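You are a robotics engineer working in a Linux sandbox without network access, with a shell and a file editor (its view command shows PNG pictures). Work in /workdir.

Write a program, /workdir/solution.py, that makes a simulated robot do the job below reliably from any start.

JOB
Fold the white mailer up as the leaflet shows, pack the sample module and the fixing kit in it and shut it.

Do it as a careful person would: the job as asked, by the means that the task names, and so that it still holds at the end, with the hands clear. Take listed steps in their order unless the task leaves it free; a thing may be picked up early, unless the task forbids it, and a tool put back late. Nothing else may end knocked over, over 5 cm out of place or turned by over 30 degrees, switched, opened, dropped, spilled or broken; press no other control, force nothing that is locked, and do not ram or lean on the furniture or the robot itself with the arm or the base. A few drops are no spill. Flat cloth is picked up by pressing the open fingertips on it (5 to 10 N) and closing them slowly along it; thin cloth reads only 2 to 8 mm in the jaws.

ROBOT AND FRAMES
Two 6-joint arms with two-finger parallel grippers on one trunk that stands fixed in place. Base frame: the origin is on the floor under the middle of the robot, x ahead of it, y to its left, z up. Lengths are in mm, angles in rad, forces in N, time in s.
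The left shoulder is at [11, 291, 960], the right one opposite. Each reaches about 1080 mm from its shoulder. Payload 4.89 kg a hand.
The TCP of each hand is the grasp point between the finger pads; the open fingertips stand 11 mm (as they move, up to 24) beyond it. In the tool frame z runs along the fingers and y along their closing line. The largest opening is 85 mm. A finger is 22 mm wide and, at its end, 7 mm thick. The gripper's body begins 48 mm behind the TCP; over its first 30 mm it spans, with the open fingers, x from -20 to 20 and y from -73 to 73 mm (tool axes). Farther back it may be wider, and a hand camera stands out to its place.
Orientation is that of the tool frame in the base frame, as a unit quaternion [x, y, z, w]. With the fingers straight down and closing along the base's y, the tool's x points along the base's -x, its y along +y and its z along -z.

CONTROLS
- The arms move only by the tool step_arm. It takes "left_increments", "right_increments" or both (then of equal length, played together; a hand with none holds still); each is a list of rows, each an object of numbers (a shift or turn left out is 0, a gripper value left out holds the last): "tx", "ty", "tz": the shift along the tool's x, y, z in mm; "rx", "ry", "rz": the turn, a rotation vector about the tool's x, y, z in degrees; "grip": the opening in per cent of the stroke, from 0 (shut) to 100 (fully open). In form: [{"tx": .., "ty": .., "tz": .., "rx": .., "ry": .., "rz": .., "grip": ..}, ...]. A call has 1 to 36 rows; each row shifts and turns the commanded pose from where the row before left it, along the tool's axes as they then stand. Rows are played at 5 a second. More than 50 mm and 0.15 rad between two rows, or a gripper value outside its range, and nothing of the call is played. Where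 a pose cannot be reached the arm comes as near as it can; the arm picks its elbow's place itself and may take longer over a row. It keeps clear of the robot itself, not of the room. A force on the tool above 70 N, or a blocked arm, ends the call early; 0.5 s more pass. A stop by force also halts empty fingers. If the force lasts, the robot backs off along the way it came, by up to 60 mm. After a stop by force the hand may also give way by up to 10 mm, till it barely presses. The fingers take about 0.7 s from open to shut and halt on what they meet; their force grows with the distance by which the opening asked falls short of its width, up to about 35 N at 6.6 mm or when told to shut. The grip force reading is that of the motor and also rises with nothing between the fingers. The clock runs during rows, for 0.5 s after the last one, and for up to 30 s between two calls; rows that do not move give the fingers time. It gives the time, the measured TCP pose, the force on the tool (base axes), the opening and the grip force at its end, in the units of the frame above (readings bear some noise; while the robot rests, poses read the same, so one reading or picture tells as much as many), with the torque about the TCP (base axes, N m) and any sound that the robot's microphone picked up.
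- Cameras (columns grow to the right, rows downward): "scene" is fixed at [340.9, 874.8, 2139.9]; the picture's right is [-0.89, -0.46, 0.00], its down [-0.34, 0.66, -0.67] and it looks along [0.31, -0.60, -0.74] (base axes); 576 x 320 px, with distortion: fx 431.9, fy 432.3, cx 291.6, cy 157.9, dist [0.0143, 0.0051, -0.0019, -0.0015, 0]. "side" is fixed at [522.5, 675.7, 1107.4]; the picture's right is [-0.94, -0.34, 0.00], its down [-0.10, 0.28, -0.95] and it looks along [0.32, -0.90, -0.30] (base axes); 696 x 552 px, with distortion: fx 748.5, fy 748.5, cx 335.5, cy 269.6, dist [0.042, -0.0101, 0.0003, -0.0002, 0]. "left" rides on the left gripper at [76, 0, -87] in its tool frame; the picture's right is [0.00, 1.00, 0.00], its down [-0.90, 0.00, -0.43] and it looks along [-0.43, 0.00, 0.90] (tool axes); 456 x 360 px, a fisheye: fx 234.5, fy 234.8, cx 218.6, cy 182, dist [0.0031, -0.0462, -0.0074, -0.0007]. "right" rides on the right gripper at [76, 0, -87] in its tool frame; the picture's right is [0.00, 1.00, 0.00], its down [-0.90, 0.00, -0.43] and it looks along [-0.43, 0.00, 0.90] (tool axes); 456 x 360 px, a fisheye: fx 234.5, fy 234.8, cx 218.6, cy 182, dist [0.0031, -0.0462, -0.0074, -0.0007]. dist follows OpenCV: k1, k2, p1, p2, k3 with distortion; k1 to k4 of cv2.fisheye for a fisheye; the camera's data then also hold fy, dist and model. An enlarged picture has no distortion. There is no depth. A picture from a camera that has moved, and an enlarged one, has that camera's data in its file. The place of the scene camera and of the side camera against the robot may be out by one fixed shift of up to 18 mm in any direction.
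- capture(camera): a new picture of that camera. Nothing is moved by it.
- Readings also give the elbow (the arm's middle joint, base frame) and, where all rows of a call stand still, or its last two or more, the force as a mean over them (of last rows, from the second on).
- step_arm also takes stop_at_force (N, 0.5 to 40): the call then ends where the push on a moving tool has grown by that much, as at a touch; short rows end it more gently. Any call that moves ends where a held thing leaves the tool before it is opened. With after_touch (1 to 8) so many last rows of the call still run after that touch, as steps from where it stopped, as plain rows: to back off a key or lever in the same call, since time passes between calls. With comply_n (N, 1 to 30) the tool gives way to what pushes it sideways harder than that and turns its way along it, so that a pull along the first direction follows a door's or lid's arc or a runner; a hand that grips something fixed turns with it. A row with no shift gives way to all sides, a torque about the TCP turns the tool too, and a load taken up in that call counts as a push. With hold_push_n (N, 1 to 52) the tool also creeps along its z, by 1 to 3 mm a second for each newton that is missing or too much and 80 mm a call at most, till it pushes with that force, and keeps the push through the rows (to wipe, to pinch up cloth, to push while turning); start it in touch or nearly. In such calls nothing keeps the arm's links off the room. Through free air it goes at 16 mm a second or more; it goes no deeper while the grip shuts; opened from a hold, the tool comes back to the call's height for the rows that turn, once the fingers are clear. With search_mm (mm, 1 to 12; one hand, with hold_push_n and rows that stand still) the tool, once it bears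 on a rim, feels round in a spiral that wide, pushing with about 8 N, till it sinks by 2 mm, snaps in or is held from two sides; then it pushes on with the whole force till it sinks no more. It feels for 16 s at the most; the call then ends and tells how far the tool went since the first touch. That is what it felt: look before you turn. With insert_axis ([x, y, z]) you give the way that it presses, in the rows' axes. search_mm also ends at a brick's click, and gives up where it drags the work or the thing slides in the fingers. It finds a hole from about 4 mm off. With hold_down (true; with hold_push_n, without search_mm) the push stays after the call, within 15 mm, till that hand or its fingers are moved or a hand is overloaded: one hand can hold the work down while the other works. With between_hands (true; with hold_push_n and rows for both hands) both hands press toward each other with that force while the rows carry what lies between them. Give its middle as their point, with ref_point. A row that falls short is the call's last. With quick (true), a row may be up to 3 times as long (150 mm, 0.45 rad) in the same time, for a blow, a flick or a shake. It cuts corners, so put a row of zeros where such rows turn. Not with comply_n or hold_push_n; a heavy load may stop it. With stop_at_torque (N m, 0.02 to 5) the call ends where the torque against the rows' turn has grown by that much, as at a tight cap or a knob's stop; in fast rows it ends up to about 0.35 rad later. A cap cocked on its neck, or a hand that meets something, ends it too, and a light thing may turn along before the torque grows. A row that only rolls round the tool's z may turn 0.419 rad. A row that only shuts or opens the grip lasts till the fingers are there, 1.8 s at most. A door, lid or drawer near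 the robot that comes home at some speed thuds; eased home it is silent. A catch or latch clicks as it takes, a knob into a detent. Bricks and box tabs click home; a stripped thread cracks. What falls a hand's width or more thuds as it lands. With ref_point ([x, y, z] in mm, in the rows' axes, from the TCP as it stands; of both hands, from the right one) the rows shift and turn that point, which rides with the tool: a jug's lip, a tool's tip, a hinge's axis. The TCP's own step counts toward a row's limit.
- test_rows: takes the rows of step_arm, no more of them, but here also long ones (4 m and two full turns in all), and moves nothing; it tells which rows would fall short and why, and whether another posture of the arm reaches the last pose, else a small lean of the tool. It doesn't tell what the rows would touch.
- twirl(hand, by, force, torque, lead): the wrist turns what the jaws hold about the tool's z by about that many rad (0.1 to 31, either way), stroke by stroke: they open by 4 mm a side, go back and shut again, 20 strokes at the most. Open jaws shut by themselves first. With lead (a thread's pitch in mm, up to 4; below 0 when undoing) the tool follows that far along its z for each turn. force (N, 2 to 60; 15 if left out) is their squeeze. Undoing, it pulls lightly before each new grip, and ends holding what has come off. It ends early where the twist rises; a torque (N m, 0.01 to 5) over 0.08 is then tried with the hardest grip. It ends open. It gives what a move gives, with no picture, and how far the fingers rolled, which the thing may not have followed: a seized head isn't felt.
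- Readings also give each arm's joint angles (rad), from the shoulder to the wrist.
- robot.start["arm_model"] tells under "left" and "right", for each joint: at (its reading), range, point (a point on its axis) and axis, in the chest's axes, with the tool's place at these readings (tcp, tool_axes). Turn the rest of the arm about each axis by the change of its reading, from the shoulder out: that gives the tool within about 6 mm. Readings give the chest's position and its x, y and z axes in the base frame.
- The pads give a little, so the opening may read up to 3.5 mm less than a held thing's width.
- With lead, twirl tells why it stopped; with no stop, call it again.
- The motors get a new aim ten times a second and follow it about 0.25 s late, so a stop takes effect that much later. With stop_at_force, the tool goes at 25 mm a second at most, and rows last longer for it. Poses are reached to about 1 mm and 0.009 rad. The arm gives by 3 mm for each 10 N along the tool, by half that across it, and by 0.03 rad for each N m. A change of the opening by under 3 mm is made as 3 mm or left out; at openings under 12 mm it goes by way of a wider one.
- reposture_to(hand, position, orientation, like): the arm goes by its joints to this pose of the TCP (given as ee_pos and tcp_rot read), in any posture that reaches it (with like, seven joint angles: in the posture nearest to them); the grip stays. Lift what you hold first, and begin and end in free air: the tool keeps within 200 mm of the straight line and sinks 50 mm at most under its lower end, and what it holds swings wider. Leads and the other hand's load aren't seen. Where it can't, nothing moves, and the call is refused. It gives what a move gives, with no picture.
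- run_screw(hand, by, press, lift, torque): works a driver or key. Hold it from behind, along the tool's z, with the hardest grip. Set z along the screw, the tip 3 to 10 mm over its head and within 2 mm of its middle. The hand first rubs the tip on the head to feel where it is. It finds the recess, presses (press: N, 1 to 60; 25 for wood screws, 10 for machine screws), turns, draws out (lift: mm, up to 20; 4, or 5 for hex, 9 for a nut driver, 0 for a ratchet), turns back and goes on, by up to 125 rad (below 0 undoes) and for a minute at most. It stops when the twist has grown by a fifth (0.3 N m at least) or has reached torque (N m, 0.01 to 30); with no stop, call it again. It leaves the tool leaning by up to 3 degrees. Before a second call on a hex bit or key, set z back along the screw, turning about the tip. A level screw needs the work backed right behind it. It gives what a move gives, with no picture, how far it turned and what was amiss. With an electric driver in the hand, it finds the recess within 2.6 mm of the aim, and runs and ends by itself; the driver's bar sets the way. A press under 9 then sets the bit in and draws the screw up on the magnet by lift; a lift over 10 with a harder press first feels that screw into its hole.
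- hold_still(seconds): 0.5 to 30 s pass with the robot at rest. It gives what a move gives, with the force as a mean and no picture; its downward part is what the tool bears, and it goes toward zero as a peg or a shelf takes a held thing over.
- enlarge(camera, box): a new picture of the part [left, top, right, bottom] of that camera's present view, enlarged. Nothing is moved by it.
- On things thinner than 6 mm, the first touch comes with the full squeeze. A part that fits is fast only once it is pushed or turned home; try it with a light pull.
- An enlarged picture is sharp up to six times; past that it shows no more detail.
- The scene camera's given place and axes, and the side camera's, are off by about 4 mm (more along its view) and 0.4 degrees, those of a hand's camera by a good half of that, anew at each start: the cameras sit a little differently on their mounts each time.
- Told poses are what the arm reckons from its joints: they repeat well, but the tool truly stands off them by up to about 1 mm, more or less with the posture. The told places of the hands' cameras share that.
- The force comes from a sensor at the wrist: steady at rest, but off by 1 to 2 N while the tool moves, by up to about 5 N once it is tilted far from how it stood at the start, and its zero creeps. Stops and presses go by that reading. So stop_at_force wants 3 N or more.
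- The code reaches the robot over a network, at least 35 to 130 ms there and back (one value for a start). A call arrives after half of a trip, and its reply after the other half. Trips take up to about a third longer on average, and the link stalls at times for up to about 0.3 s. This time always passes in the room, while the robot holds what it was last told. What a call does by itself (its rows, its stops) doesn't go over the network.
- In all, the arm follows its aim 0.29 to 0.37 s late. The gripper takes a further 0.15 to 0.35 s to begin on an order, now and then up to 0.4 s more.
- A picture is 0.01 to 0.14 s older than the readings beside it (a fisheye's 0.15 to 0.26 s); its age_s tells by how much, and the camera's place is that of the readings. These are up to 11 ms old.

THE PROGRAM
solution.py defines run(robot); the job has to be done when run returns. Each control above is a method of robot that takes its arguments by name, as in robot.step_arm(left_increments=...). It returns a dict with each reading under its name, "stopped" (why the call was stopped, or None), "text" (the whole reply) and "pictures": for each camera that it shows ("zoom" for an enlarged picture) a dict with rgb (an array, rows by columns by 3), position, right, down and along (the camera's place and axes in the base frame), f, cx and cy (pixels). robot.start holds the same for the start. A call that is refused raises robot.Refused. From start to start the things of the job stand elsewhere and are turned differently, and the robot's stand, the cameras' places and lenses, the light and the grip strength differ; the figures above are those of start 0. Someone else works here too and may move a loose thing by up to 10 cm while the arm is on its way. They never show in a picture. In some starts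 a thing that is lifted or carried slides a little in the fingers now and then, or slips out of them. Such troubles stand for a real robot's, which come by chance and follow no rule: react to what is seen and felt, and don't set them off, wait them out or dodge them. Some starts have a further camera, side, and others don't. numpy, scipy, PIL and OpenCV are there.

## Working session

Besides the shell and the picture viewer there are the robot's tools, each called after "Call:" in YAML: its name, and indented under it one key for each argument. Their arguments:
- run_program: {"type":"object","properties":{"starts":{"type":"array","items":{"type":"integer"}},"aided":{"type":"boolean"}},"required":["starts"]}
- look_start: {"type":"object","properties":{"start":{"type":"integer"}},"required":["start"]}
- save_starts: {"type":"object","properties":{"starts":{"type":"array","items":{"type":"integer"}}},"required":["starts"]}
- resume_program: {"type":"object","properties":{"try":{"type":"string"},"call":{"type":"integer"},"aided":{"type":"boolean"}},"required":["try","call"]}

Start 0 reads:
clock: 0.0
left_ee_pos: [593.4, 72.5, 1036.9]
left_tcp_rot: [0.0, 1.0, 0.0, 0.001]
left_ft_force: [0.0, 0.0, 0.0]
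left_ft_torque: [0.0, 0.0, 0.0]
left_grip_width: 85.1
left_finger_force: 0.1
left_joint angles: [0.365, 0.333, 0.0, 1.45, 1.785, 1.571, 0.365]
left_elbow: [186.8, 363.9, 1362.2]
right_ee_pos: [535.9, -330.4, 1027.6]
right_tcp_rot: [0.0, 1.0, 0.0, 0.0]
right_ft_force: [0.0, 0.0, 0.0]
right_ft_torque: [0.0, 0.0, 0.0]
right_grip_width: 85.1
right_finger_force: 0.0
right_joint angles: [-0.094, -0.021, 0.0, 1.89, 1.869, 1.571, -0.094]
right_elbow: [51.9, -412.1, 1385.0]
chest position: [0.2, -0.0, 960.0]
chest axes: [[1.0, 0.0, 0.0], [0.0, 1.0, 0.0], [0.0, 0.0, 1.0]]
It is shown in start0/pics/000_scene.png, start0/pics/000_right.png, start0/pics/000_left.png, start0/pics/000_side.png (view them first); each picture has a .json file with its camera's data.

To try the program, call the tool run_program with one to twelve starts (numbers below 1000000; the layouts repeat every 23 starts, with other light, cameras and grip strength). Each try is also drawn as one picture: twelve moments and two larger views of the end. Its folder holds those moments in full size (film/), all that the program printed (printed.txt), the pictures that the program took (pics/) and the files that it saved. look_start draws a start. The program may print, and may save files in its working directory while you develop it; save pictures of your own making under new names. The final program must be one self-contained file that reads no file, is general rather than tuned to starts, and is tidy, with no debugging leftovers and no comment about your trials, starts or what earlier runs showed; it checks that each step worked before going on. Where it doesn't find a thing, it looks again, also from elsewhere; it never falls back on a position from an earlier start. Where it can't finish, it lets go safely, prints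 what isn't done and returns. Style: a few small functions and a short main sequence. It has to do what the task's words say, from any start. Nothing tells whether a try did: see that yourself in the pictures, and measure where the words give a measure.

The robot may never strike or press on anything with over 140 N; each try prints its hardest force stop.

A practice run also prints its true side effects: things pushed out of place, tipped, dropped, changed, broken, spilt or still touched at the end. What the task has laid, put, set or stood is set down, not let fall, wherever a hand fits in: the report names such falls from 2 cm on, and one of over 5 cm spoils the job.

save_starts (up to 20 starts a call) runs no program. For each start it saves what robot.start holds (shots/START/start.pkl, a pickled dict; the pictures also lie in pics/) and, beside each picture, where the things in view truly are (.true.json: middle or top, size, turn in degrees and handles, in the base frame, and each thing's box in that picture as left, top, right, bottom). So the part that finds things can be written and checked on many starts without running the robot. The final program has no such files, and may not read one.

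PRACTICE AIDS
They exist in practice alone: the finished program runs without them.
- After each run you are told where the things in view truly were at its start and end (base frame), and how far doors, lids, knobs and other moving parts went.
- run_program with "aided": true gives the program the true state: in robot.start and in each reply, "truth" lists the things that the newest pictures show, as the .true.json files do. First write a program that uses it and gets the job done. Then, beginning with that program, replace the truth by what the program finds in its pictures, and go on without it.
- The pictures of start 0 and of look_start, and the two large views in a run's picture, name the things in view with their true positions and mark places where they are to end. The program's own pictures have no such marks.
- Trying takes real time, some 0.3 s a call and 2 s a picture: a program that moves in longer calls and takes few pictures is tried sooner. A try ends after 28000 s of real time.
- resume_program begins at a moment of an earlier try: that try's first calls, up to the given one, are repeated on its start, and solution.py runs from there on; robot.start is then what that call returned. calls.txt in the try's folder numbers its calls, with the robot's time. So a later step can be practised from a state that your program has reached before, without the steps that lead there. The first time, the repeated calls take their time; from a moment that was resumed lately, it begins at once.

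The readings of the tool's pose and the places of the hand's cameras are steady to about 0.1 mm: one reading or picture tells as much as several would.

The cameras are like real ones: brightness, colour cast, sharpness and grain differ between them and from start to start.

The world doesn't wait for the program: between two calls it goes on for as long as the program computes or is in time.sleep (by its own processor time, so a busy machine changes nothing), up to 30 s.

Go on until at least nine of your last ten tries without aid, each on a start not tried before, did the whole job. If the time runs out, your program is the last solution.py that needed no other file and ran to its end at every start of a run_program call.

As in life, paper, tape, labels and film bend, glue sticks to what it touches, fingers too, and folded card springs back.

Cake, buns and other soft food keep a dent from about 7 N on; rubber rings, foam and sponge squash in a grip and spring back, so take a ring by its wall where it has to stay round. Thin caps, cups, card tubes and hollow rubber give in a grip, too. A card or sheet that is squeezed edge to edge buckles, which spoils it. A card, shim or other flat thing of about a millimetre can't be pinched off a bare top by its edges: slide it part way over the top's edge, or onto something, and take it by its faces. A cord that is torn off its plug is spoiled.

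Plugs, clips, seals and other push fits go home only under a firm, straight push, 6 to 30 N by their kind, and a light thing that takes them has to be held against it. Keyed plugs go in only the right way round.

```bash
cd /workdir; ls -laR . | head -50; cat start0/pics/*.json | head -150; nproc; free -g; python3 -V
```

```text
.:
total 16
drwxr-xr-x  4 agent agent 4096 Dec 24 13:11 .
drwxr-xr-x 22 root  root  4096 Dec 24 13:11 ..
drwxr-xr-x  2 agent agent 4096 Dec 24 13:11 pics
drwxr-xr-x  3 agent agent 4096 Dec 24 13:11 start0

./pics:
total 8
drwxr-xr-x 2 agent agent 4096 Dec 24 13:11 .
drwxr-xr-x 4 agent agent 4096 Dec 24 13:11 ..

./start0:
total 12
drwxr-xr-x 3 agent agent 4096 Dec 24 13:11 .
drwxr-xr-x 4 agent agent 4096 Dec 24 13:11 ..
drwxr-xr-x 2 agent agent 4096 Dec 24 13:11 pics

./start0/pics:
total 1240
drwxr-xr-x 2 agent agent   4096 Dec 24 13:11 .
drwxr-xr-x 3 agent agent   4096 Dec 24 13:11 ..
-rw-r--r-- 1 agent agent    272 Jan  1  1970 000_left.json
-rw-r--r-- 1 agent agent 242780 Jan  1  1970 000_left.png
-rw-r--r-- 1 agent agent    274 Jan  1  1970 000_right.json
-rw-r--r-- 1 agent agent 259715 Jan  1  1970 000_right.png
-rw-r--r-- 1 agent agent    275 Jan  1  1970 000_scene.json
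-rw-r--r-- 1 agent agent 229234 Jan  1  1970 000_scene.png
-rw-r--r-- 1 agent agent    275 Jan  1  1970 000_side.json
-rw-r--r-- 1 agent agent 505135 Jan  1  1970 000_side.png
{"position": [518.1, 71.7, 1123.6], "right": [-0.0004, 1.0, -0.0004], "down": [0.9021, 0.0005, 0.4315], "along": [0.4315, -0.0002, -0.9021], "f": 234.5, "cx": 218.6, "cy": 182.0, "fy": 234.8, "dist": [0.0031, -0.0462, -0.0074, -0.0007], "model": "fisheye", "age_s": 0.225}{"position": [460.5, -330.4, 1114.4], "right": [-0.0001, 1.0, -0.0002], "down": [0.9024, 0.0001, 0.4309], "along": [0.4309, -0.0001, -0.9024], "f": 234.5, "cx": 218.6, "cy": 182.0, "fy": 234.8, "dist": [0.0031, -0.0462, -0.0074, -0.0007], "model": "fisheye", "age_s": 0.245}{"position": [340.9, 874.8, 2139.9], "right": [-0.8869, -0.4619, 0.0], "down": [-0.342, 0.6567, -0.6721], "along": [0.3105, -0.5961, -0.7404], "f": 431.9, "cx": 291.6, "cy": 157.9, "fy": 432.3, "dist": [0.0143, 0.0051, -0.0019, -0.0015, 0], "model": "radial", "age_s": 0.048}{"position": [522.5, 675.7, 1107.4], "right": [-0.9422, -0.3351, 0.0], "down": [-0.1013, 0.2849, -0.9532], "along": [0.3195, -0.8981, -0.3024], "f": 748.5, "cx": 335.5, "cy": 269.6, "fy": 748.5, "dist": [0.042, -0.0101, 0.0003, -0.0002, 0], "model": "radial", "age_s": 0.048}2
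               total        used        free      shared  buff/cache   available
Mem:               3           0           3           0           0           3
Swap:              0           0           0
Python 3.13.15
```

View /workdir/start0/pics/000_scene.png

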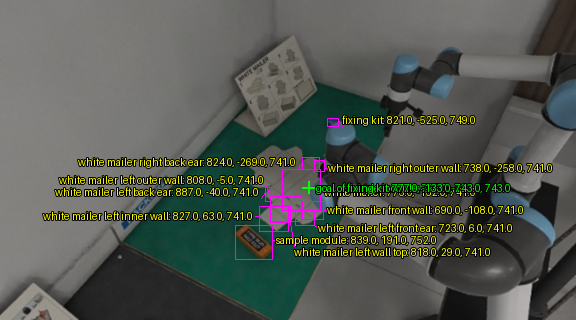

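View /workdir/start0/pics/000_side.png

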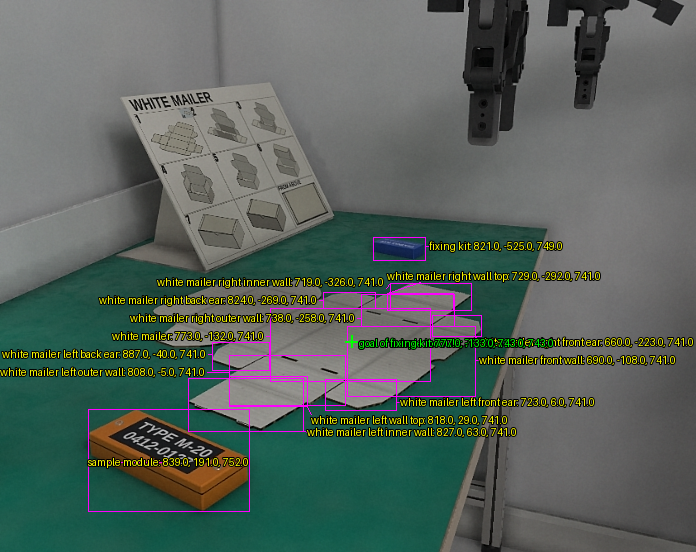

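View /workdir/start0/pics/000_left.png

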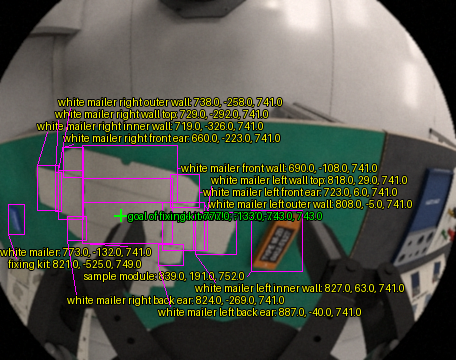

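View /workdir/start0/pics/000_right.png

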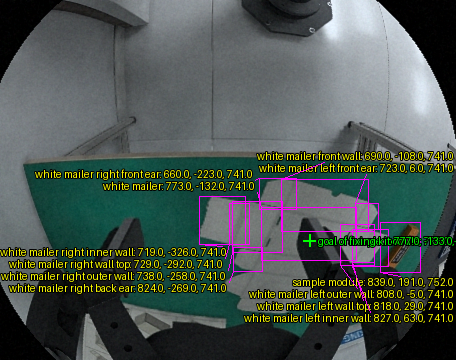

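Call:
save_starts:
  starts: [0,1,2,3,4,5,6,7,8,9,10,11,12,13,14,15,16,17,18,19]

```text
shots/0: start.pkl, pics/000_scene.true.json, pics/000_right.true.json, pics/000_left.true.json, pics/000_side.true.json
shots/1: start.pkl, pics/000_scene.true.json, pics/000_right.true.json, pics/000_left.true.json, pics/000_side.true.json
shots/2: start.pkl, pics/000_scene.true.json, pics/000_right.true.json, pics/000_left.true.json, pics/000_side.true.json
shots/3: start.pkl, pics/000_scene.true.json, pics/000_right.true.json, pics/000_left.true.json, pics/000_side.true.json
shots/4: start.pkl, pics/000_scene.true.json, pics/000_right.true.json, pics/000_left.true.json, pics/000_side.true.json
shots/5: start.pkl, pics/000_scene.true.json, pics/000_right.true.json, pics/000_left.true.json, pics/000_side.true.json
shots/6: start.pkl, pics/000_scene.true.json, pics/000_right.true.json, pics/000_left.true.json, pics/000_side.true.json
shots/7: start.pkl, pics/000_scene.true.json, pics/000_right.true.json, pics/000_left.true.json, pics/000_side.true.json
shots/8: start.pkl, pics/000_scene.true.json, pics/000_right.true.json, pics/000_left.true.json, pics/000_side.true.json
shots/9: start.pkl, pics/000_scene.true.json, pics/000_right.true.json, pics/000_left.true.json, pics/000_side.true.json
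shots/10: start.pkl, pics/000_scene.true.json, pics/000_right.true.json, pics/000_left.true.json, pics/000_side.true.json
shots/11: start.pkl, pics/000_scene.true.json, pics/000_right.true.json, pics/000_left.true.json, pics/000_side.true.json
shots/12: start.pkl, pics/000_scene.true.json, pics/000_right.true.json, pics/000_left.true.json, pics/000_side.true.json
shots/13: start.pkl, pics/000_scene.true.json, pics/000_right.true.json, pics/000_left.true.json, pics/000_side.true.json
shots/14: start.pkl, pics/000_scene.true.json, pics/000_right.true.json, pics/000_left.true.json, pics/000_side.true.json
shots/15: start.pkl, pics/000_scene.true.json, pics/000_right.true.json, pics/000_left.true.json, pics/000_side.true.json
shots/16: start.pkl, pics/000_scene.true.json, pics/000_right.true.json, pics/000_left.true.json, pics/000_side.true.json
shots/17: start.pkl, pics/000_scene.true.json, pics/000_right.true.json, pics/000_left.true.json, pics/000_side.true.json
shots/18: start.pkl, pics/000_scene.true.json, pics/000_right.true.json, pics/000_left.true.json, pics/000_side.true.json
shots/19: start.pkl, pics/000_scene.true.json, pics/000_right.true.json, pics/000_left.true.json, pics/000_side.true.json
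```

```bash
cd /workdir; ls -R shots | head -40; pip list 2>/dev/null
```

```text
shots:
0
1
10
11
12
13
14
15
16
17
18
19
2
3
4
5
6
7
8
9

shots/0:
pics
start.pkl

shots/0/pics:
000_left.json
000_left.png
000_left.true.json
000_right.json
000_right.png
000_right.true.json
000_scene.json
000_scene.png
000_scene.true.json
000_side.json
000_side.png
000_side.true.json
```

```bash
cd /workdir; cat shots/0/pics/000_side.true.json; echo; python3 -c "
import pickle
d=pickle.load(open('shots/0/start.pkl','rb'))
for k,v in d.items():
    if k=='pictures':
        for c,p in v.items(): print(c,{kk:(vv if kk!='rgb' else vv.shape) for kk,vv in p.items()})
    else: print(k,v)
"; python3 -c "
import numpy, scipy, cv2, PIL
print(numpy.__version__, scipy.__version__, cv2.__version__, PIL.__version__)"; python3 -c "import mujoco"; python3 -c "import matplotlib"; which gcc g++
```

```text
{"time_s": 0.0, "things": [{"name": "white mailer", "centre": [773.0, -132.0, 741.0], "size": [196.0, 108.0, 3.0], "yaw": -105.0, "tilt": 0, "foot_top_z": [740.0, 743.0], "box": [270, 308, 430, 381]}, {"name": "sample module", "centre": [839.0, 191.0, 752.0], "size": [142.0, 54.0, 24.0], "yaw": 164.0, "tilt": 0, "foot_top_z": [740.0, 764.0], "box": [88, 409, 249, 511]}, {"name": "white mailer inside", "top": [777.0, -133.0, 743.0], "size": [152.0, 81.0], "yaw": -105.0}, {"name": "fixing kit", "centre": [821.0, -525.0, 749.0], "size": [80.0, 38.0, 18.0], "yaw": -15.0, "tilt": 0, "foot_top_z": [740.0, 758.0], "box": [373, 237, 425, 260]}, {"name": "white mailer left front ear", "centre": [723.0, 6.0, 741.0], "handles": [[732.0, 22.0, 741.0]], "moves": "turns", "axis": [0.96, -0.27, 0.0], "pivot": [715.0, -17.0, 741.0], "now": -0.0, "shut_open": [90.0, 0.0], "box": [325, 379, 396, 410]}, {"name": "white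 mailer right front ear", "centre": [660.0, -223.0, 741.0], "handles": [[659.0, -242.0, 741.0]], "moves": "turns", "axis": [-0.96, 0.27, 0.0], "pivot": [664.0, -200.0, 741.0], "now": -0.0, "shut_open": [90.0, 0.0], "box": [432, 315, 481, 336]}, {"name": "white mailer right inner wall", "centre": [719.0, -326.0, 741.0], "handles": [[713.0, -350.0, 741.0]], "moves": "turns", "axis": [-0.96, 0.27, 0.0], "pivot": [728.0, -295.0, 741.0], "now": 0.0, "shut_open": [90.0, 0.0], "box": [390, 283, 471, 310]}, {"name": "white mailer right wall top", "centre": [729.0, -292.0, 741.0], "moves": "turns", "axis": [-0.96, 0.27, 0.0], "pivot": [730.0, -289.0, 741.0], "now": 0.0, "shut_open": [90.0, 0.0], "box": [387, 293, 453, 310]}, {"name": "white mailer right outer wall", "centre": [738.0, -258.0, 741.0], "moves": "turns", "axis": [-0.96, 0.27, 0.0], "pivot": [747.0, -226.0, 741.0], "now": -0.0, "shut_open": [90.0, 0.0], "box": [361, 294, 454, 326]}, {"name": "white mailer front wall", "centre": [690.0, -108.0, 741.0], "moves": "turns", "axis": [0.27, 0.96, 0.0], "pivot": [721.0, -117.0, 741.0], "now": 0.0, "shut_open": [90.0, 0.0], "box": [347, 326, 475, 396]}, {"name": "white mailer left outer wall", "centre": [808.0, -5.0, 741.0], "moves": "turns", "axis": [0.96, -0.27, 0.0], "pivot": [800.0, -37.0, 741.0], "now": -0.0, "shut_open": [90.0, 0.0], "box": [229, 355, 345, 405]}, {"name": "white mailer left wall top", "centre": [818.0, 29.0, 741.0], "moves": "turns", "axis": [0.96, -0.27, 0.0], "pivot": [817.0, 26.0, 741.0], "now": 0.0, "shut_open": [90.0, 0.0], "box": [229, 376, 307, 406]}, {"name": "white mailer left inner wall", "centre": [827.0, 63.0, 741.0], "handles": [[834.0, 87.0, 741.0]], "moves": "turns", "axis": [0.96, -0.27, 0.0], "pivot": [819.0, 32.0, 741.0], "now": 0.0, "shut_open":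 [90.0, 0.0], "box": [188, 378, 303, 431]}, {"name": "white mailer right back ear", "centre": [824.0, -269.0, 741.0], "handles": [[815.0, -285.0, 741.0]], "moves": "turns", "axis": [-0.96, 0.27, 0.0], "pivot": [832.0, -246.0, 741.0], "now": 0.0, "shut_open": [90.0, 0.0], "box": [323, 292, 375, 308]}, {"name": "white mailer left back ear", "centre": [887.0, -40.0, 741.0], "handles": [[888.0, -21.0, 741.0]], "moves": "turns", "axis": [0.96, -0.27, 0.0], "pivot": [883.0, -63.0, 741.0], "now": 0.0, "shut_open": [90.0, 0.0], "box": [212, 342, 269, 370]}]}
stopped None
text clock: 0.0
left_ee_pos: [593.4, 72.5, 1036.9]
left_tcp_rot: [0.0, 1.0, 0.0, 0.001]
left_ft_force: [0.0, 0.0, 0.0]
left_ft_torque: [0.0, 0.0, 0.0]
left_grip_width: 85.1
left_finger_force: 0.1
left_joint angles: [0.365, 0.333, 0.0, 1.45, 1.785, 1.571, 0.365]
left_elbow: [186.8, 363.9, 1362.2]
right_ee_pos: [535.9, -330.4, 1027.6]
right_tcp_rot: [0.0, 1.0, 0.0, 0.0]
right_ft_force: [0.0, 0.0, 0.0]
right_ft_torque: [0.0, 0.0, 0.0]
right_grip_width: 85.1
right_finger_force: 0.0
right_joint angles: [-0.094, -0.021, 0.0, 1.89, 1.869, 1.571, -0.094]
right_elbow: [51.9, -412.1, 1385.0]
chest position: [0.2, -0.0, 960.0]
chest axes: [[1.0, 0.0, 0.0], [0.0, 1.0, 0.0], [0.0, 0.0, 1.0]]
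clock 0.0
left_ee_pos [593.4, 72.5, 1036.9]
left_tcp_rot [0.0, 1.0, 0.0, 0.001]
left_ft_force [0.0, 0.0, 0.0]
left_ft_torque [0.0, 0.0, 0.0]
left_grip_width 85.1
left_finger_force 0.1
left_joint angles [0.365, 0.333, 0.0, 1.45, 1.785, 1.571, 0.365]
left_elbow [186.8, 363.9, 1362.2]
right_ee_pos [535.9, -330.4, 1027.6]
right_tcp_rot [0.0, 1.0, 0.0, 0.0]
right_ft_force [0.0, 0.0, 0.0]
right_ft_torque [0.0, 0.0, 0.0]
right_grip_width 85.1
right_finger_force 0.0
right_joint angles [-0.094, -0.021, 0.0, 1.89, 1.869, 1.571, -0.094]
right_elbow [51.9, -412.1, 1385.0]
chest position [0.2, -0.0, 960.0]
chest axes [[1.0, 0.0, 0.0], [0.0, 1.0, 0.0], [0.0, 0.0, 1.0]]
scene {'position': array([ 340.9,  874.8, 2139.9]), 'right': array([-0.8869, -0.4619,  0.    ]), 'down': array([-0.342 ,  0.6567, -0.6721]), 'along': array([ 0.3105, -0.5961, -0.7404]), 'f': 431.9, 'cx': 291.6, 'cy': 157.9, 'fy': 432.3, 'dist': array([ 0.0143,  0.0051, -0.0019, -0.0015,  0.    ]), 'model': 'radial', 'age_s': 0.048, 'rgb': (320, 576, 3)}
right {'position': array([ 460.5, -330.4, 1114.4]), 'right': array([-1.e-04,  1.e+00, -2.e-04]), 'down': array([9.024e-01, 1.000e-04, 4.309e-01]), 'along': array([ 4.309e-01, -1.000e-04, -9.024e-01]), 'f': 234.5, 'cx': 218.6, 'cy': 182.0, 'fy': 234.8, 'dist': array([ 0.0031, -0.0462, -0.0074, -0.0007]), 'model': 'fisheye', 'age_s': 0.245, 'rgb': (360, 456, 3)}
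left {'position': array([ 518.1,   71.7, 1123.6]), 'right': array([-4.e-04,  1.e+00, -4.e-04]), 'down': array([9.021e-01, 5.000e-04, 4.315e-01]), 'along': array([ 4.315e-01, -2.000e-04, -9.021e-01]), 'f': 234.5, 'cx': 218.6, 'cy': 182.0, 'fy': 234.8, 'dist': array([ 0.0031, -0.0462, -0.0074, -0.0007]), 'model': 'fisheye', 'age_s': 0.225, 'rgb': (360, 456, 3)}
side {'position': array([ 522.5,  675.7, 1107.4]), 'right': array([-0.9422, -0.3351,  0.    ]), 'down': array([-0.1013,  0.2849, -0.9532]), 'along': array([ 0.3195, -0.8981, -0.3024]), 'f': 748.5, 'cx': 335.5, 'cy': 269.6, 'fy': 748.5, 'dist': array([ 0.042 , -0.0101,  0.0003, -0.0002,  0.    ]), 'model': 'radial', 'age_s': 0.048, 'rgb': (552, 696, 3)}
arm_model {'left': {'at': [0.36512, 0.33336, 0.0, 1.45037, 1.78477, 1.57062, 0.3653], 'range': [[-2.96706, 2.96706], [-1.65806, 1.95477], [0.0, 0.0], [0.03491, 2.86234], [-1.15192, 4.76475], [-2.96706, 2.96706], [-3.05433, 3.05433]], 'point': [[60.0, 420.0, 0.0], [10.7, 291.1, 0.0], [10.7, 291.1, 0.0], [187.4, 363.8, 401.6], [545.3, 227.0, 318.8], [499.9, 108.4, 318.8], [593.4, 72.6, 218.9]], 'axis': [[0.0, 0.0, -1.0], [0.3571, 0.9341, 0.0], [0.0, 0.0, 0.0], [0.3571, 0.9341, 0.0], [-0.3571, -0.9341, 0.0], [0.9341, -0.3571, 0.0011], [-0.001, 0.0005, 1.0]], 'slides': [False, False, False, False, False, False, False], 'tcp': [593.5, 72.5, 76.8], 'tool_axes': [[-1.0, -0.0001, -0.001], [-0.0001, 1.0, -0.0005], [0.001, -0.0005, -1.0]]}, 'right': {'at': [-0.0939, -0.02147, 0.0, 1.89072, 1.86925, 1.57115, -0.09355], 'range': [[-2.96706, 2.96706], [-1.65806, 1.95477], [0.0, 0.0], [0.03491, 2.86234], [-1.15192, 4.76475], [-2.96706, 2.96706], [-3.05433, 3.05433]], 'point': [[60.0, -420.0, 0.0], [72.9, -282.6, 0.0], [72.9, -282.6, 0.0], [51.6, -412.2, 424.9], [424.6, -447.3, 309.6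], [436.5, -320.8, 309.6], [536.1, -330.3, 209.6]], 'axis': [[0.0, 0.0, 1.0], [0.0937, 0.9956, 0.0], [0.0, 0.0, 0.0], [0.0937, 0.9956, 0.0], [-0.0937, -0.9956, 0.0], [-0.9956, 0.0937, 0.0001], [-0.0001, -0.0004, -1.0]], 'slides': [False, False, False, False, False, False, False], 'tcp': [536.0, -330.3, 67.6], 'tool_axes': [[-1.0, 0.0003, 0.0001], [0.0003, 1.0, -0.0004], [-0.0001, -0.0004, -1.0]]}}
2.3.5 1.16.1 4.12.0 12.3.0Traceback (most recent call last):
  File "<string>", line 1, in <module>
    import matplotlib
ModuleNotFoundError: No module named 'matplotlib'
which: no gcc in (/usr/local/sbin:/usr/local/bin:/usr/sbin:/usr/bin:/sbin:/bin)
which: no g++ in (/usr/local/sbin:/usr/local/bin:/usr/sbin:/usr/bin:/sbin:/bin)
```

View /workdir/shots/0/pics/000_side.png

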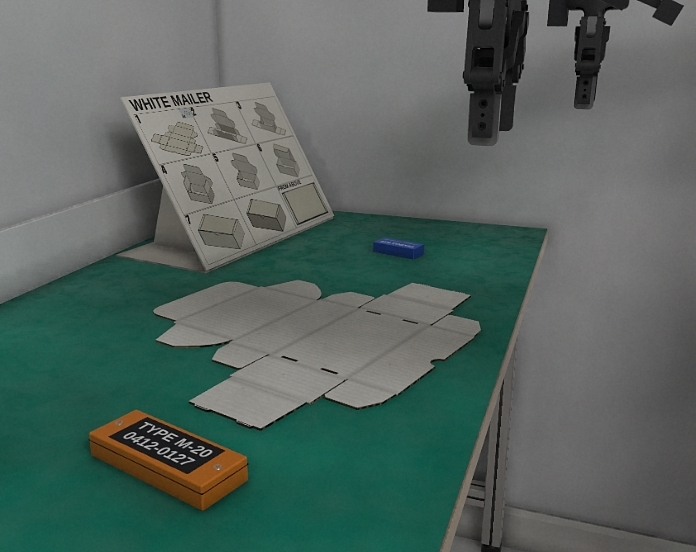

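```bash
cd /workdir; mkdir -p tmp; cat > tmp/ov.py <<'E'
import pickle, json, glob, numpy as np, cv2, os
ims=[]
for s in sorted(int(x) for x in os.listdir('shots')):
    d=pickle.load(open(f'shots/{s}/start.pkl','rb'))
    T={}
    for f in glob.glob(f'shots/{s}/pics/*.true.json'):
        for t in json.load(open(f))['things']: T[t['name']]=t
    print(s, list(d['pictures']), d['left_ee_pos'], d['right_ee_pos'], d['chest position'])
    for n,t in T.items():
        if 'size' in t: print('    ',n,t.get('centre',t.get('top')),t['size'],t['yaw'])
E
python3 tmp/ov.py
```

```text
0 ['scene', 'right', 'left', 'side'] [593.4, 72.5, 1036.9] [535.9, -330.4, 1027.6] [0.2, -0.0, 960.0]
     white mailer [773.0, -132.0, 741.0] [196.0, 108.0, 3.0] -105.0
     sample module [839.0, 191.0, 752.0] [142.0, 54.0, 24.0] 164.0
     white mailer inside [777.0, -133.0, 743.0] [152.0, 81.0] -105.0
     fixing kit [821.0, -525.0, 749.0] [80.0, 38.0, 18.0] -15.0
1 ['scene', 'right', 'left', 'side'] [556.0, 68.9, 1079.4] [512.1, -351.7, 1036.9] [0.1, -0.1, 960.0]
     white mailer [764.0, -138.0, 741.0] [196.0, 108.0, 3.0] -90.0
     sample module [703.0, 187.0, 752.0] [142.0, 54.0, 24.0] 27.0
     white mailer inside [768.0, -138.0, 743.0] [152.0, 81.0] -90.0
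     fixing kit [701.0, -578.0, 749.0] [80.0, 38.0, 18.0] -1.0
2 ['scene', 'right', 'left', 'side'] [551.3, 99.6, 991.4] [593.7, -489.9, 1002.6] [0.2, 0.0, 960.0]
     white mailer [756.0, -184.0, 741.0] [196.0, 108.0, 3.0] -145.0
     sample module [797.0, 119.0, 752.0] [142.0, 54.0, 24.0] 9.0
     white mailer inside [758.0, -187.0, 743.0] [152.0, 81.0] -145.0
     fixing kit [720.0, -522.0, 749.0] [80.0, 38.0, 18.0] -136.0
3 ['scene', 'right', 'left', 'side'] [558.0, 54.8, 1057.6] [499.5, -483.8, 1068.4] [0.1, -0.0, 960.1]
     white mailer [811.0, -299.0, 741.0] [196.0, 108.0, 3.0] -44.0
     sample module [891.0, 26.0, 752.0] [142.0, 54.0, 24.0] -71.0
     white mailer inside [814.0, -297.0, 743.0] [152.0, 81.0] -44.0
     fixing kit [809.0, -572.0, 749.0] [80.0, 38.0, 18.0] 79.0
4 ['scene', 'right', 'left', 'side'] [644.4, 56.9, 1005.7] [551.8, -433.6, 1019.8] [0.1, 0.1, 959.9]
     white mailer [751.0, -179.0, 741.0] [196.0, 108.0, 3.0] -104.0
     sample module [943.0, 43.0, 752.0] [142.0, 54.0, 24.0] 130.0
     white mailer inside [755.0, -180.0, 743.0] [152.0, 81.0] -104.0
     fixing kit [866.0, -547.0, 749.0] [80.0, 38.0, 18.0] -166.0
5 ['scene', 'right', 'left', 'side'] [533.5, 172.8, 1017.7] [637.2, -408.0, 1079.5] [-0.0, -0.0, 960.0]
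     white mailer [748.0, -117.0, 741.0] [196.0, 108.0, 3.0] -119.0
     sample module [736.0, 232.0, 752.0] [142.0, 54.0, 24.0] 58.0
     white mailer inside [751.0, -119.0, 743.0] [152.0, 81.0] -119.0
     fixing kit [780.0, -526.0, 749.0] [80.0, 38.0, 18.0] 64.0
6 ['scene', 'right', 'left', 'side'] [560.5, 5.2, 1039.3] [563.5, -571.7, 1031.4] [0.0, 0.1, 960.0]
     white mailer [805.0, -339.0, 741.0] [196.0, 108.0, 3.0] 144.0
     sample module [766.0, 71.0, 752.0] [142.0, 54.0, 24.0] 78.0
     white mailer inside [802.0, -342.0, 743.0] [152.0, 81.0] 144.0
     fixing kit [844.0, -679.0, 749.0] [80.0, 38.0, 18.0] -167.0
7 ['scene', 'right', 'left', 'side'] [556.9, 61.8, 1063.6] [502.7, -511.1, 1009.6] [-0.2, 0.0, 960.0]
     white mailer [782.0, -325.0, 741.0] [196.0, 108.0, 3.0] -90.0
     sample module [734.0, 75.0, 752.0] [142.0, 54.0, 24.0] -88.0
     white mailer inside [786.0, -325.0, 743.0] [152.0, 81.0] -90.0
     fixing kit [775.0, -654.0, 749.0] [80.0, 38.0, 18.0] -19.0
8 ['scene', 'right', 'left', 'side'] [434.2, 512.1, 1068.1] [656.1, -449.3, 1035.5] [0.1, 0.0, 960.0]
     white mailer [734.0, -214.0, 741.0] [196.0, 108.0, 3.0] -124.0
     sample module [892.0, 115.0, 752.0] [142.0, 54.0, 24.0] 141.0
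     white mailer inside [738.0, -216.0, 743.0] [152.0, 81.0] -124.0
     fixing kit [784.0, -622.0, 749.0] [80.0, 38.0, 18.0] 123.0
9 ['scene', 'right', 'left', 'side'] [599.7, 7.5, 1010.0] [498.1, -477.3, 1032.5] [0.1, -0.0, 960.1]
     white mailer [734.0, -257.0, 741.0] [196.0, 108.0, 3.0] -104.0
     sample module [763.0, 150.0, 752.0] [142.0, 54.0, 24.0] -73.0
     white mailer inside [738.0, -258.0, 743.0] [152.0, 81.0] -104.0
     fixing kit [880.0, -574.0, 749.0] [80.0, 38.0, 18.0] -149.0
10 ['scene', 'right', 'left', 'side'] [559.8, 28.5, 1048.3] [167.6, -638.1, 1084.1] [0.1, 0.0, 960.1]
     white mailer [789.0, -267.0, 741.0] [196.0, 108.0, 3.0] -159.0
     sample module [710.0, 47.0, 752.0] [142.0, 54.0, 24.0] -87.0
     white mailer inside [791.0, -271.0, 743.0] [152.0, 81.0] -159.0
     fixing kit [733.0, -574.0, 749.0] [80.0, 38.0, 18.0] -141.0
11 ['scene', 'right', 'left', 'side'] [558.8, -38.4, 976.1] [580.7, -514.8, 1009.6] [0.2, 0.1, 959.8]
     white mailer [763.0, -333.0, 741.0] [196.0, 108.0, 3.0] -98.0
     sample module [753.0, 108.0, 752.0] [142.0, 54.0, 24.0] 148.0
     white mailer inside [767.0, -333.0, 743.0] [152.0, 81.0] -98.0
     fixing kit [752.0, -655.0, 749.0] [80.0, 38.0, 18.0] 143.0
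12 ['scene', 'right', 'left', 'side'] [641.3, 41.8, 972.3] [599.9, -534.1, 1048.2] [0.2, 0.0, 960.1]
     white mailer [757.0, -203.0, 741.0] [196.0, 108.0, 3.0] -129.0
     sample module [770.0, 97.0, 752.0] [142.0, 54.0, 24.0] 112.0
     white mailer inside [760.0, -205.0, 743.0] [152.0, 81.0] -129.0
     fixing kit [811.0, -511.0, 749.0] [80.0, 38.0, 18.0] 19.0
13 ['scene', 'right', 'left', 'side'] [621.6, 27.2, 1012.1] [572.3, -547.3, 1013.5] [0.0, 0.1, 960.0]
     white mailer [779.0, -307.0, 741.0] [196.0, 108.0, 3.0] -9.0
     sample module [716.0, 166.0, 752.0] [142.0, 54.0, 24.0] 96.0
     white mailer inside [780.0, -303.0, 743.0] [152.0, 81.0] -9.0
     fixing kit [717.0, -532.0, 749.0] [80.0, 38.0, 18.0] -8.0
14 ['scene', 'right', 'left', 'side'] [434.6, 533.1, 1051.0] [654.5, -449.8, 1069.7] [-0.1, -0.1, 960.0]
     white mailer [703.0, -163.0, 741.0] [196.0, 108.0, 3.0] -90.0
     sample module [874.0, 105.0, 752.0] [142.0, 54.0, 24.0] 149.0
     white mailer inside [707.0, -163.0, 743.0] [152.0, 81.0] -90.0
     fixing kit [879.0, -492.0, 749.0] [80.0, 38.0, 18.0] 165.0
15 ['scene', 'right', 'left', 'side'] [594.9, 84.6, 1018.3] [545.3, -460.0, 1001.2] [-0.2, 0.1, 960.0]
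     white mailer [694.0, -191.0, 741.0] [196.0, 108.0, 3.0] -94.0
     sample module [867.0, 90.0, 752.0] [142.0, 54.0, 24.0] -136.0
     white mailer inside [698.0, -192.0, 743.0] [152.0, 81.0] -94.0
     fixing kit [787.0, -461.0, 749.0] [80.0, 38.0, 18.0] 34.0
16 ['scene', 'right', 'left', 'side'] [548.8, 114.1, 985.1] [563.6, -466.2, 1035.9] [-0.0, 0.1, 960.0]
     white mailer [786.0, -188.0, 741.0] [196.0, 108.0, 3.0] -141.0
     sample module [741.0, 179.0, 752.0] [142.0, 54.0, 24.0] 2.0
     white mailer inside [789.0, -191.0, 743.0] [152.0, 81.0] -141.0
     fixing kit [734.0, -501.0, 749.0] [80.0, 38.0, 18.0] 134.0
17 ['scene', 'right', 'left', 'side'] [542.3, 142.2, 1068.4] [555.7, -382.7, 1076.7] [-0.0, -0.0, 959.9]
     white mailer [769.0, -137.0, 741.0] [196.0, 108.0, 3.0] -152.0
     sample module [712.0, 162.0, 752.0] [142.0, 54.0, 24.0] 145.0
     white mailer inside [771.0, -141.0, 743.0] [152.0, 81.0] -152.0
     fixing kit [739.0, -482.0, 749.0] [80.0, 38.0, 18.0] -42.0
18 ['scene', 'right', 'left', 'side'] [645.3, 48.4, 988.2] [606.7, -528.0, 1049.5] [-0.2, -0.0, 960.2]
     white mailer [761.0, -199.0, 741.0] [196.0, 108.0, 3.0] -79.0
     sample module [840.0, 96.0, 752.0] [142.0, 54.0, 24.0] -158.0
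     white mailer inside [765.0, -198.0, 743.0] [152.0, 81.0] -79.0
     fixing kit [670.0, -591.0, 749.0] [80.0, 38.0, 18.0] -16.0
19 ['scene', 'right', 'left', 'side'] [540.8, 147.7, 1039.8] [381.6, -679.1, 998.4] [-0.0, -0.1, 960.0]
     white mailer [795.0, -124.0, 741.0] [196.0, 108.0, 3.0] -105.0
     sample module [904.0, 220.0, 752.0] [142.0, 54.0, 24.0] -173.0
     white mailer inside [798.0, -125.0, 743.0] [152.0, 81.0] -105.0
     fixing kit [785.0, -642.0, 749.0] [80.0, 38.0, 18.0] 28.0
```

Call:
save_starts:
  starts: [20,21,22,23,24,25,26,27,28,29,30,31,32,33,34,35,36,37,38,39]

```text
shots/20: start.pkl, pics/000_scene.true.json, pics/000_right.true.json, pics/000_left.true.json, pics/000_side.true.json
shots/21: start.pkl, pics/000_scene.true.json, pics/000_right.true.json, pics/000_left.true.json, pics/000_side.true.json
shots/22: start.pkl, pics/000_scene.true.json, pics/000_right.true.json, pics/000_left.true.json, pics/000_side.true.json
shots/23: start.pkl, pics/000_scene.true.json, pics/000_right.true.json, pics/000_left.true.json, pics/000_side.true.json
shots/24: start.pkl, pics/000_scene.true.json, pics/000_right.true.json, pics/000_left.true.json, pics/000_side.true.json
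shots/25: start.pkl, pics/000_scene.true.json, pics/000_right.true.json, pics/000_left.true.json, pics/000_side.true.json
shots/26: start.pkl, pics/000_scene.true.json, pics/000_right.true.json, pics/000_left.true.json, pics/000_side.true.json
shots/27: start.pkl, pics/000_scene.true.json, pics/000_right.true.json, pics/000_left.true.json, pics/000_side.true.json
shots/28: start.pkl, pics/000_scene.true.json, pics/000_right.true.json, pics/000_left.true.json, pics/000_side.true.json
shots/29: start.pkl, pics/000_scene.true.json, pics/000_right.true.json, pics/000_left.true.json, pics/000_side.true.json
shots/30: start.pkl, pics/000_scene.true.json, pics/000_right.true.json, pics/000_left.true.json, pics/000_side.true.json
shots/31: start.pkl, pics/000_scene.true.json, pics/000_right.true.json, pics/000_left.true.json, pics/000_side.true.json
shots/32: start.pkl, pics/000_scene.true.json, pics/000_right.true.json, pics/000_left.true.json, pics/000_side.true.json
shots/33: start.pkl, pics/000_scene.true.json, pics/000_right.true.json, pics/000_left.true.json, pics/000_side.true.json
shots/34: start.pkl, pics/000_scene.true.json, pics/000_right.true.json, pics/000_left.true.json, pics/000_side.true.json
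shots/35: start.pkl, pics/000_scene.true.json, pics/000_right.true.json, pics/000_left.true.json, pics/000_side.true.json
shots/36: start.pkl, pics/000_scene.true.json, pics/000_right.true.json, pics/000_left.true.json, pics/000_side.true.json
shots/37: start.pkl, pics/000_scene.true.json, pics/000_right.true.json, pics/000_left.true.json, pics/000_side.true.json
shots/38: start.pkl, pics/000_scene.true.json, pics/000_right.true.json, pics/000_left.true.json, pics/000_side.true.json
shots/39: start.pkl, pics/000_scene.true.json, pics/000_right.true.json, pics/000_left.true.json, pics/000_side.true.json
```

```bash
cd /workdir; python3 tmp/ov.py | tail -100 | grep -v inside; cat > tmp/mont.py <<'E'
import pickle, numpy as np, cv2, sys
def mont(ims, cols):
    h=max(i.shape[0] for i in ims); w=max(i.shape[1] for i in ims)
    rows=(len(ims)+cols-1)//cols
    M=np.zeros((rows*h,cols*w,3),np.uint8)
    for k,i in enumerate(ims):
        M[k//cols*h:k//cols*h+i.shape[0],k%cols*w:k%cols*w+i.shape[1]]=i
    return M
if __name__=='__main__':
  for cam,sc in (('scene',0.8),('side',0.6)):
    ims=[]
    for s in range(23):
        d=pickle.load(open(f'shots/{s}/start.pkl','rb'))
        if cam not in d['pictures']: continue
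        im=d['pictures'][cam]['rgb'][:,:,::-1].copy()
        im=cv2.resize(im,None,fx=sc,fy=sc,interpolation=cv2.INTER_AREA)
        cv2.putText(im,str(s),(5,20),0,0.7,(0,255,255),2)
        ims.append(im)
    cv2.imwrite(f'tmp/m_{cam}.png',mont(ims,4))
E
python3 tmp/mont.py
```

```text
20 ['scene', 'right', 'left', 'side'] [592.5, 73.3, 1010.6] [338.5, -699.4, 1028.3] [0.0, -0.1, 960.1]
     white mailer [760.0, -234.0, 741.0] [196.0, 108.0, 3.0] -111.0
     sample module [802.0, 128.0, 752.0] [142.0, 54.0, 24.0] -179.0
     fixing kit [860.0, -541.0, 749.0] [80.0, 38.0, 18.0] 0.0
21 ['scene', 'right', 'left', 'side'] [645.0, 51.3, 974.1] [547.0, -585.1, 1020.2] [0.2, 0.2, 960.2]
     white mailer [786.0, -284.0, 741.0] [196.0, 108.0, 3.0] -101.0
     sample module [870.0, 48.0, 752.0] [142.0, 54.0, 24.0] -154.0
     fixing kit [763.0, -605.0, 749.0] [80.0, 38.0, 18.0] 122.0
22 ['scene', 'right', 'left', 'side'] [560.7, -14.2, 1069.5] [524.3, -436.8, 1056.4] [-0.1, -0.0, 960.2]
     white mailer [852.0, -341.0, 741.0] [196.0, 108.0, 3.0] 39.0
     sample module [889.0, 206.0, 752.0] [142.0, 54.0, 24.0] -161.0
     fixing kit [705.0, -621.0, 749.0] [80.0, 38.0, 18.0] -3.0
23 ['scene', 'right', 'left', 'side'] [574.0, 147.3, 1051.6] [349.7, -671.2, 990.3] [-0.2, -0.0, 959.9]
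     white mailer [773.0, -132.0, 741.0] [196.0, 108.0, 3.0] -105.0
     sample module [839.0, 191.0, 752.0] [142.0, 54.0, 24.0] 164.0
     fixing kit [821.0, -525.0, 749.0] [80.0, 38.0, 18.0] -15.0
24 ['scene', 'right', 'left', 'side'] [543.0, 138.7, 1074.7] [606.8, -515.3, 1039.2] [-0.1, -0.1, 960.0]
     white mailer [764.0, -138.0, 741.0] [196.0, 108.0, 3.0] -90.0
     sample module [703.0, 186.0, 752.0] [142.0, 54.0, 24.0] 27.0
     fixing kit [701.0, -578.0, 749.0] [80.0, 38.0, 18.0] -1.0
25 ['scene', 'right', 'left', 'side'] [556.7, 65.2, 1066.7] [586.9, -458.5, 1077.8] [-0.0, -0.1, 959.9]
     white mailer [756.0, -184.0, 741.0] [196.0, 108.0, 3.0] -145.0
     sample module [797.0, 120.0, 752.0] [142.0, 54.0, 24.0] 9.0
     fixing kit [721.0, -522.0, 749.0] [80.0, 38.0, 18.0] -136.0
26 ['scene', 'right', 'left', 'side'] [641.1, 84.4, 981.4] [479.5, -461.0, 1053.8] [0.1, -0.0, 960.0]
     white mailer [811.0, -299.0, 741.0] [196.0, 108.0, 3.0] -44.0
     sample module [891.0, 26.0, 752.0] [142.0, 54.0, 24.0] -71.0
     fixing kit [809.0, -572.0, 749.0] [80.0, 38.0, 18.0] 79.0
27 ['scene', 'right', 'left', 'side'] [550.9, 103.3, 1068.2] [620.2, -516.0, 984.6] [0.0, 0.0, 959.9]
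     white mailer [751.0, -179.0, 741.0] [196.0, 108.0, 3.0] -104.0
     sample module [943.0, 43.0, 752.0] [142.0, 54.0, 24.0] 130.0
     fixing kit [866.0, -547.0, 749.0] [80.0, 38.0, 18.0] -166.0
28 ['scene', 'right', 'left', 'side'] [542.5, 143.7, 1047.0] [567.3, -298.1, 980.3] [0.2, 0.0, 960.0]
     white mailer [748.0, -117.0, 741.0] [196.0, 108.0, 3.0] -119.0
     sample module [736.0, 232.0, 752.0] [142.0, 54.0, 24.0] 58.0
     fixing kit [780.0, -526.0, 749.0] [80.0, 38.0, 18.0] 64.0
29 ['scene', 'right', 'left', 'side'] [627.4, -38.3, 981.1] [440.8, -486.0, 1083.4] [-0.1, 0.0, 960.0]
     white mailer [805.0, -339.0, 741.0] [196.0, 108.0, 3.0] 144.0
     sample module [766.0, 71.0, 752.0] [142.0, 54.0, 24.0] 78.0
     fixing kit [844.0, -679.0, 749.0] [80.0, 38.0, 18.0] -167.0
30 ['scene', 'right', 'left', 'side'] [559.1, 42.8, 1019.5] [598.7, -541.1, 985.7] [0.1, 0.1, 960.0]
     white mailer [782.0, -325.0, 741.0] [196.0, 108.0, 3.0] -90.0
     sample module [734.0, 75.0, 752.0] [142.0, 54.0, 24.0] -88.0
     fixing kit [775.0, -654.0, 749.0] [80.0, 38.0, 18.0] -19.0
31 ['scene', 'right', 'left', 'side'] [642.2, 74.7, 982.4] [352.5, -707.8, 1014.2] [-0.0, 0.2, 960.0]
     white mailer [734.0, -214.0, 741.0] [196.0, 108.0, 3.0] -124.0
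     sample module [892.0, 115.0, 752.0] [142.0, 54.0, 24.0] 141.0
     fixing kit [784.0, -621.0, 749.0] [80.0, 38.0, 18.0] 123.0
32 ['scene', 'right', 'left', 'side'] [551.0, 104.5, 1044.7] [343.9, -710.0, 982.4] [0.1, -0.1, 960.0]
     white mailer [734.0, -257.0, 741.0] [196.0, 108.0, 3.0] -104.0
     sample module [763.0, 150.0, 752.0] [142.0, 54.0, 24.0] -73.0
     fixing kit [880.0, -574.0, 749.0] [80.0, 38.0, 18.0] -149.0
33 ['scene', 'right', 'left', 'side'] [561.0, 11.2, 1057.9] [528.3, -520.6, 1000.6] [0.0, -0.1, 959.9]
     white mailer [789.0, -267.0, 741.0] [196.0, 108.0, 3.0] -159.0
     sample module [710.0, 47.0, 752.0] [142.0, 54.0, 24.0] -87.0
     fixing kit [733.0, -574.0, 749.0] [80.0, 38.0, 18.0] -141.0
34 ['scene', 'right', 'left', 'side'] [560.1, -13.9, 1000.7] [319.9, -734.1, 979.5] [0.0, 0.1, 960.1]
     white mailer [762.0, -333.0, 741.0] [196.0, 108.0, 3.0] -98.0
     sample module [753.0, 108.0, 752.0] [142.0, 54.0, 24.0] 148.0
     fixing kit [752.0, -655.0, 749.0] [80.0, 38.0, 18.0] 143.0
35 ['scene', 'right', 'left', 'side'] [557.2, 59.6, 1041.2] [642.9, -467.7, 977.9] [-0.1, -0.0, 960.0]
     white mailer [757.0, -203.0, 741.0] [196.0, 108.0, 3.0] -129.0
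     sample module [770.0, 97.0, 752.0] [142.0, 54.0, 24.0] 112.0
     fixing kit [811.0, -511.0, 749.0] [80.0, 38.0, 18.0] 19.0
36 ['scene', 'right', 'left', 'side'] [560.7, 21.4, 1016.0] [172.6, -638.4, 1096.0] [-0.2, 0.0, 960.1]
     white mailer [779.0, -307.0, 741.0] [196.0, 108.0, 3.0] -9.0
     sample module [716.0, 166.0, 752.0] [142.0, 54.0, 24.0] 96.0
     fixing kit [717.0, -532.0, 749.0] [80.0, 38.0, 18.0] -8.0
37 ['scene', 'right', 'left', 'side'] [558.0, 56.0, 1045.5] [609.1, -502.4, 973.9] [-0.1, 0.0, 960.0]
     white mailer [703.0, -163.0, 741.0] [196.0, 108.0, 3.0] -90.0
     sample module [874.0, 105.0, 752.0] [142.0, 54.0, 24.0] 149.0
     fixing kit [879.0, -492.0, 749.0] [80.0, 38.0, 18.0] 165.0
38 ['scene', 'right', 'left', 'side'] [546.1, 126.5, 1033.3] [484.3, -360.1, 974.4] [-0.1, -0.0, 960.0]
     white mailer [694.0, -191.0, 741.0] [196.0, 108.0, 3.0] -94.0
     sample module [867.0, 91.0, 752.0] [142.0, 54.0, 24.0] -136.0
     fixing kit [787.0, -460.0, 749.0] [80.0, 38.0, 18.0] 34.0
39 ['scene', 'right', 'left', 'side'] [642.6, 74.5, 1004.4] [456.6, -389.7, 1030.4] [0.1, -0.1, 960.0]
     white mailer [786.0, -188.0, 741.0] [196.0, 108.0, 3.0] -141.0
     sample module [741.0, 179.0, 752.0] [142.0, 54.0, 24.0] 2.0
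     fixing kit [734.0, -501.0, 749.0] [80.0, 38.0, 18.0] 134.0
```

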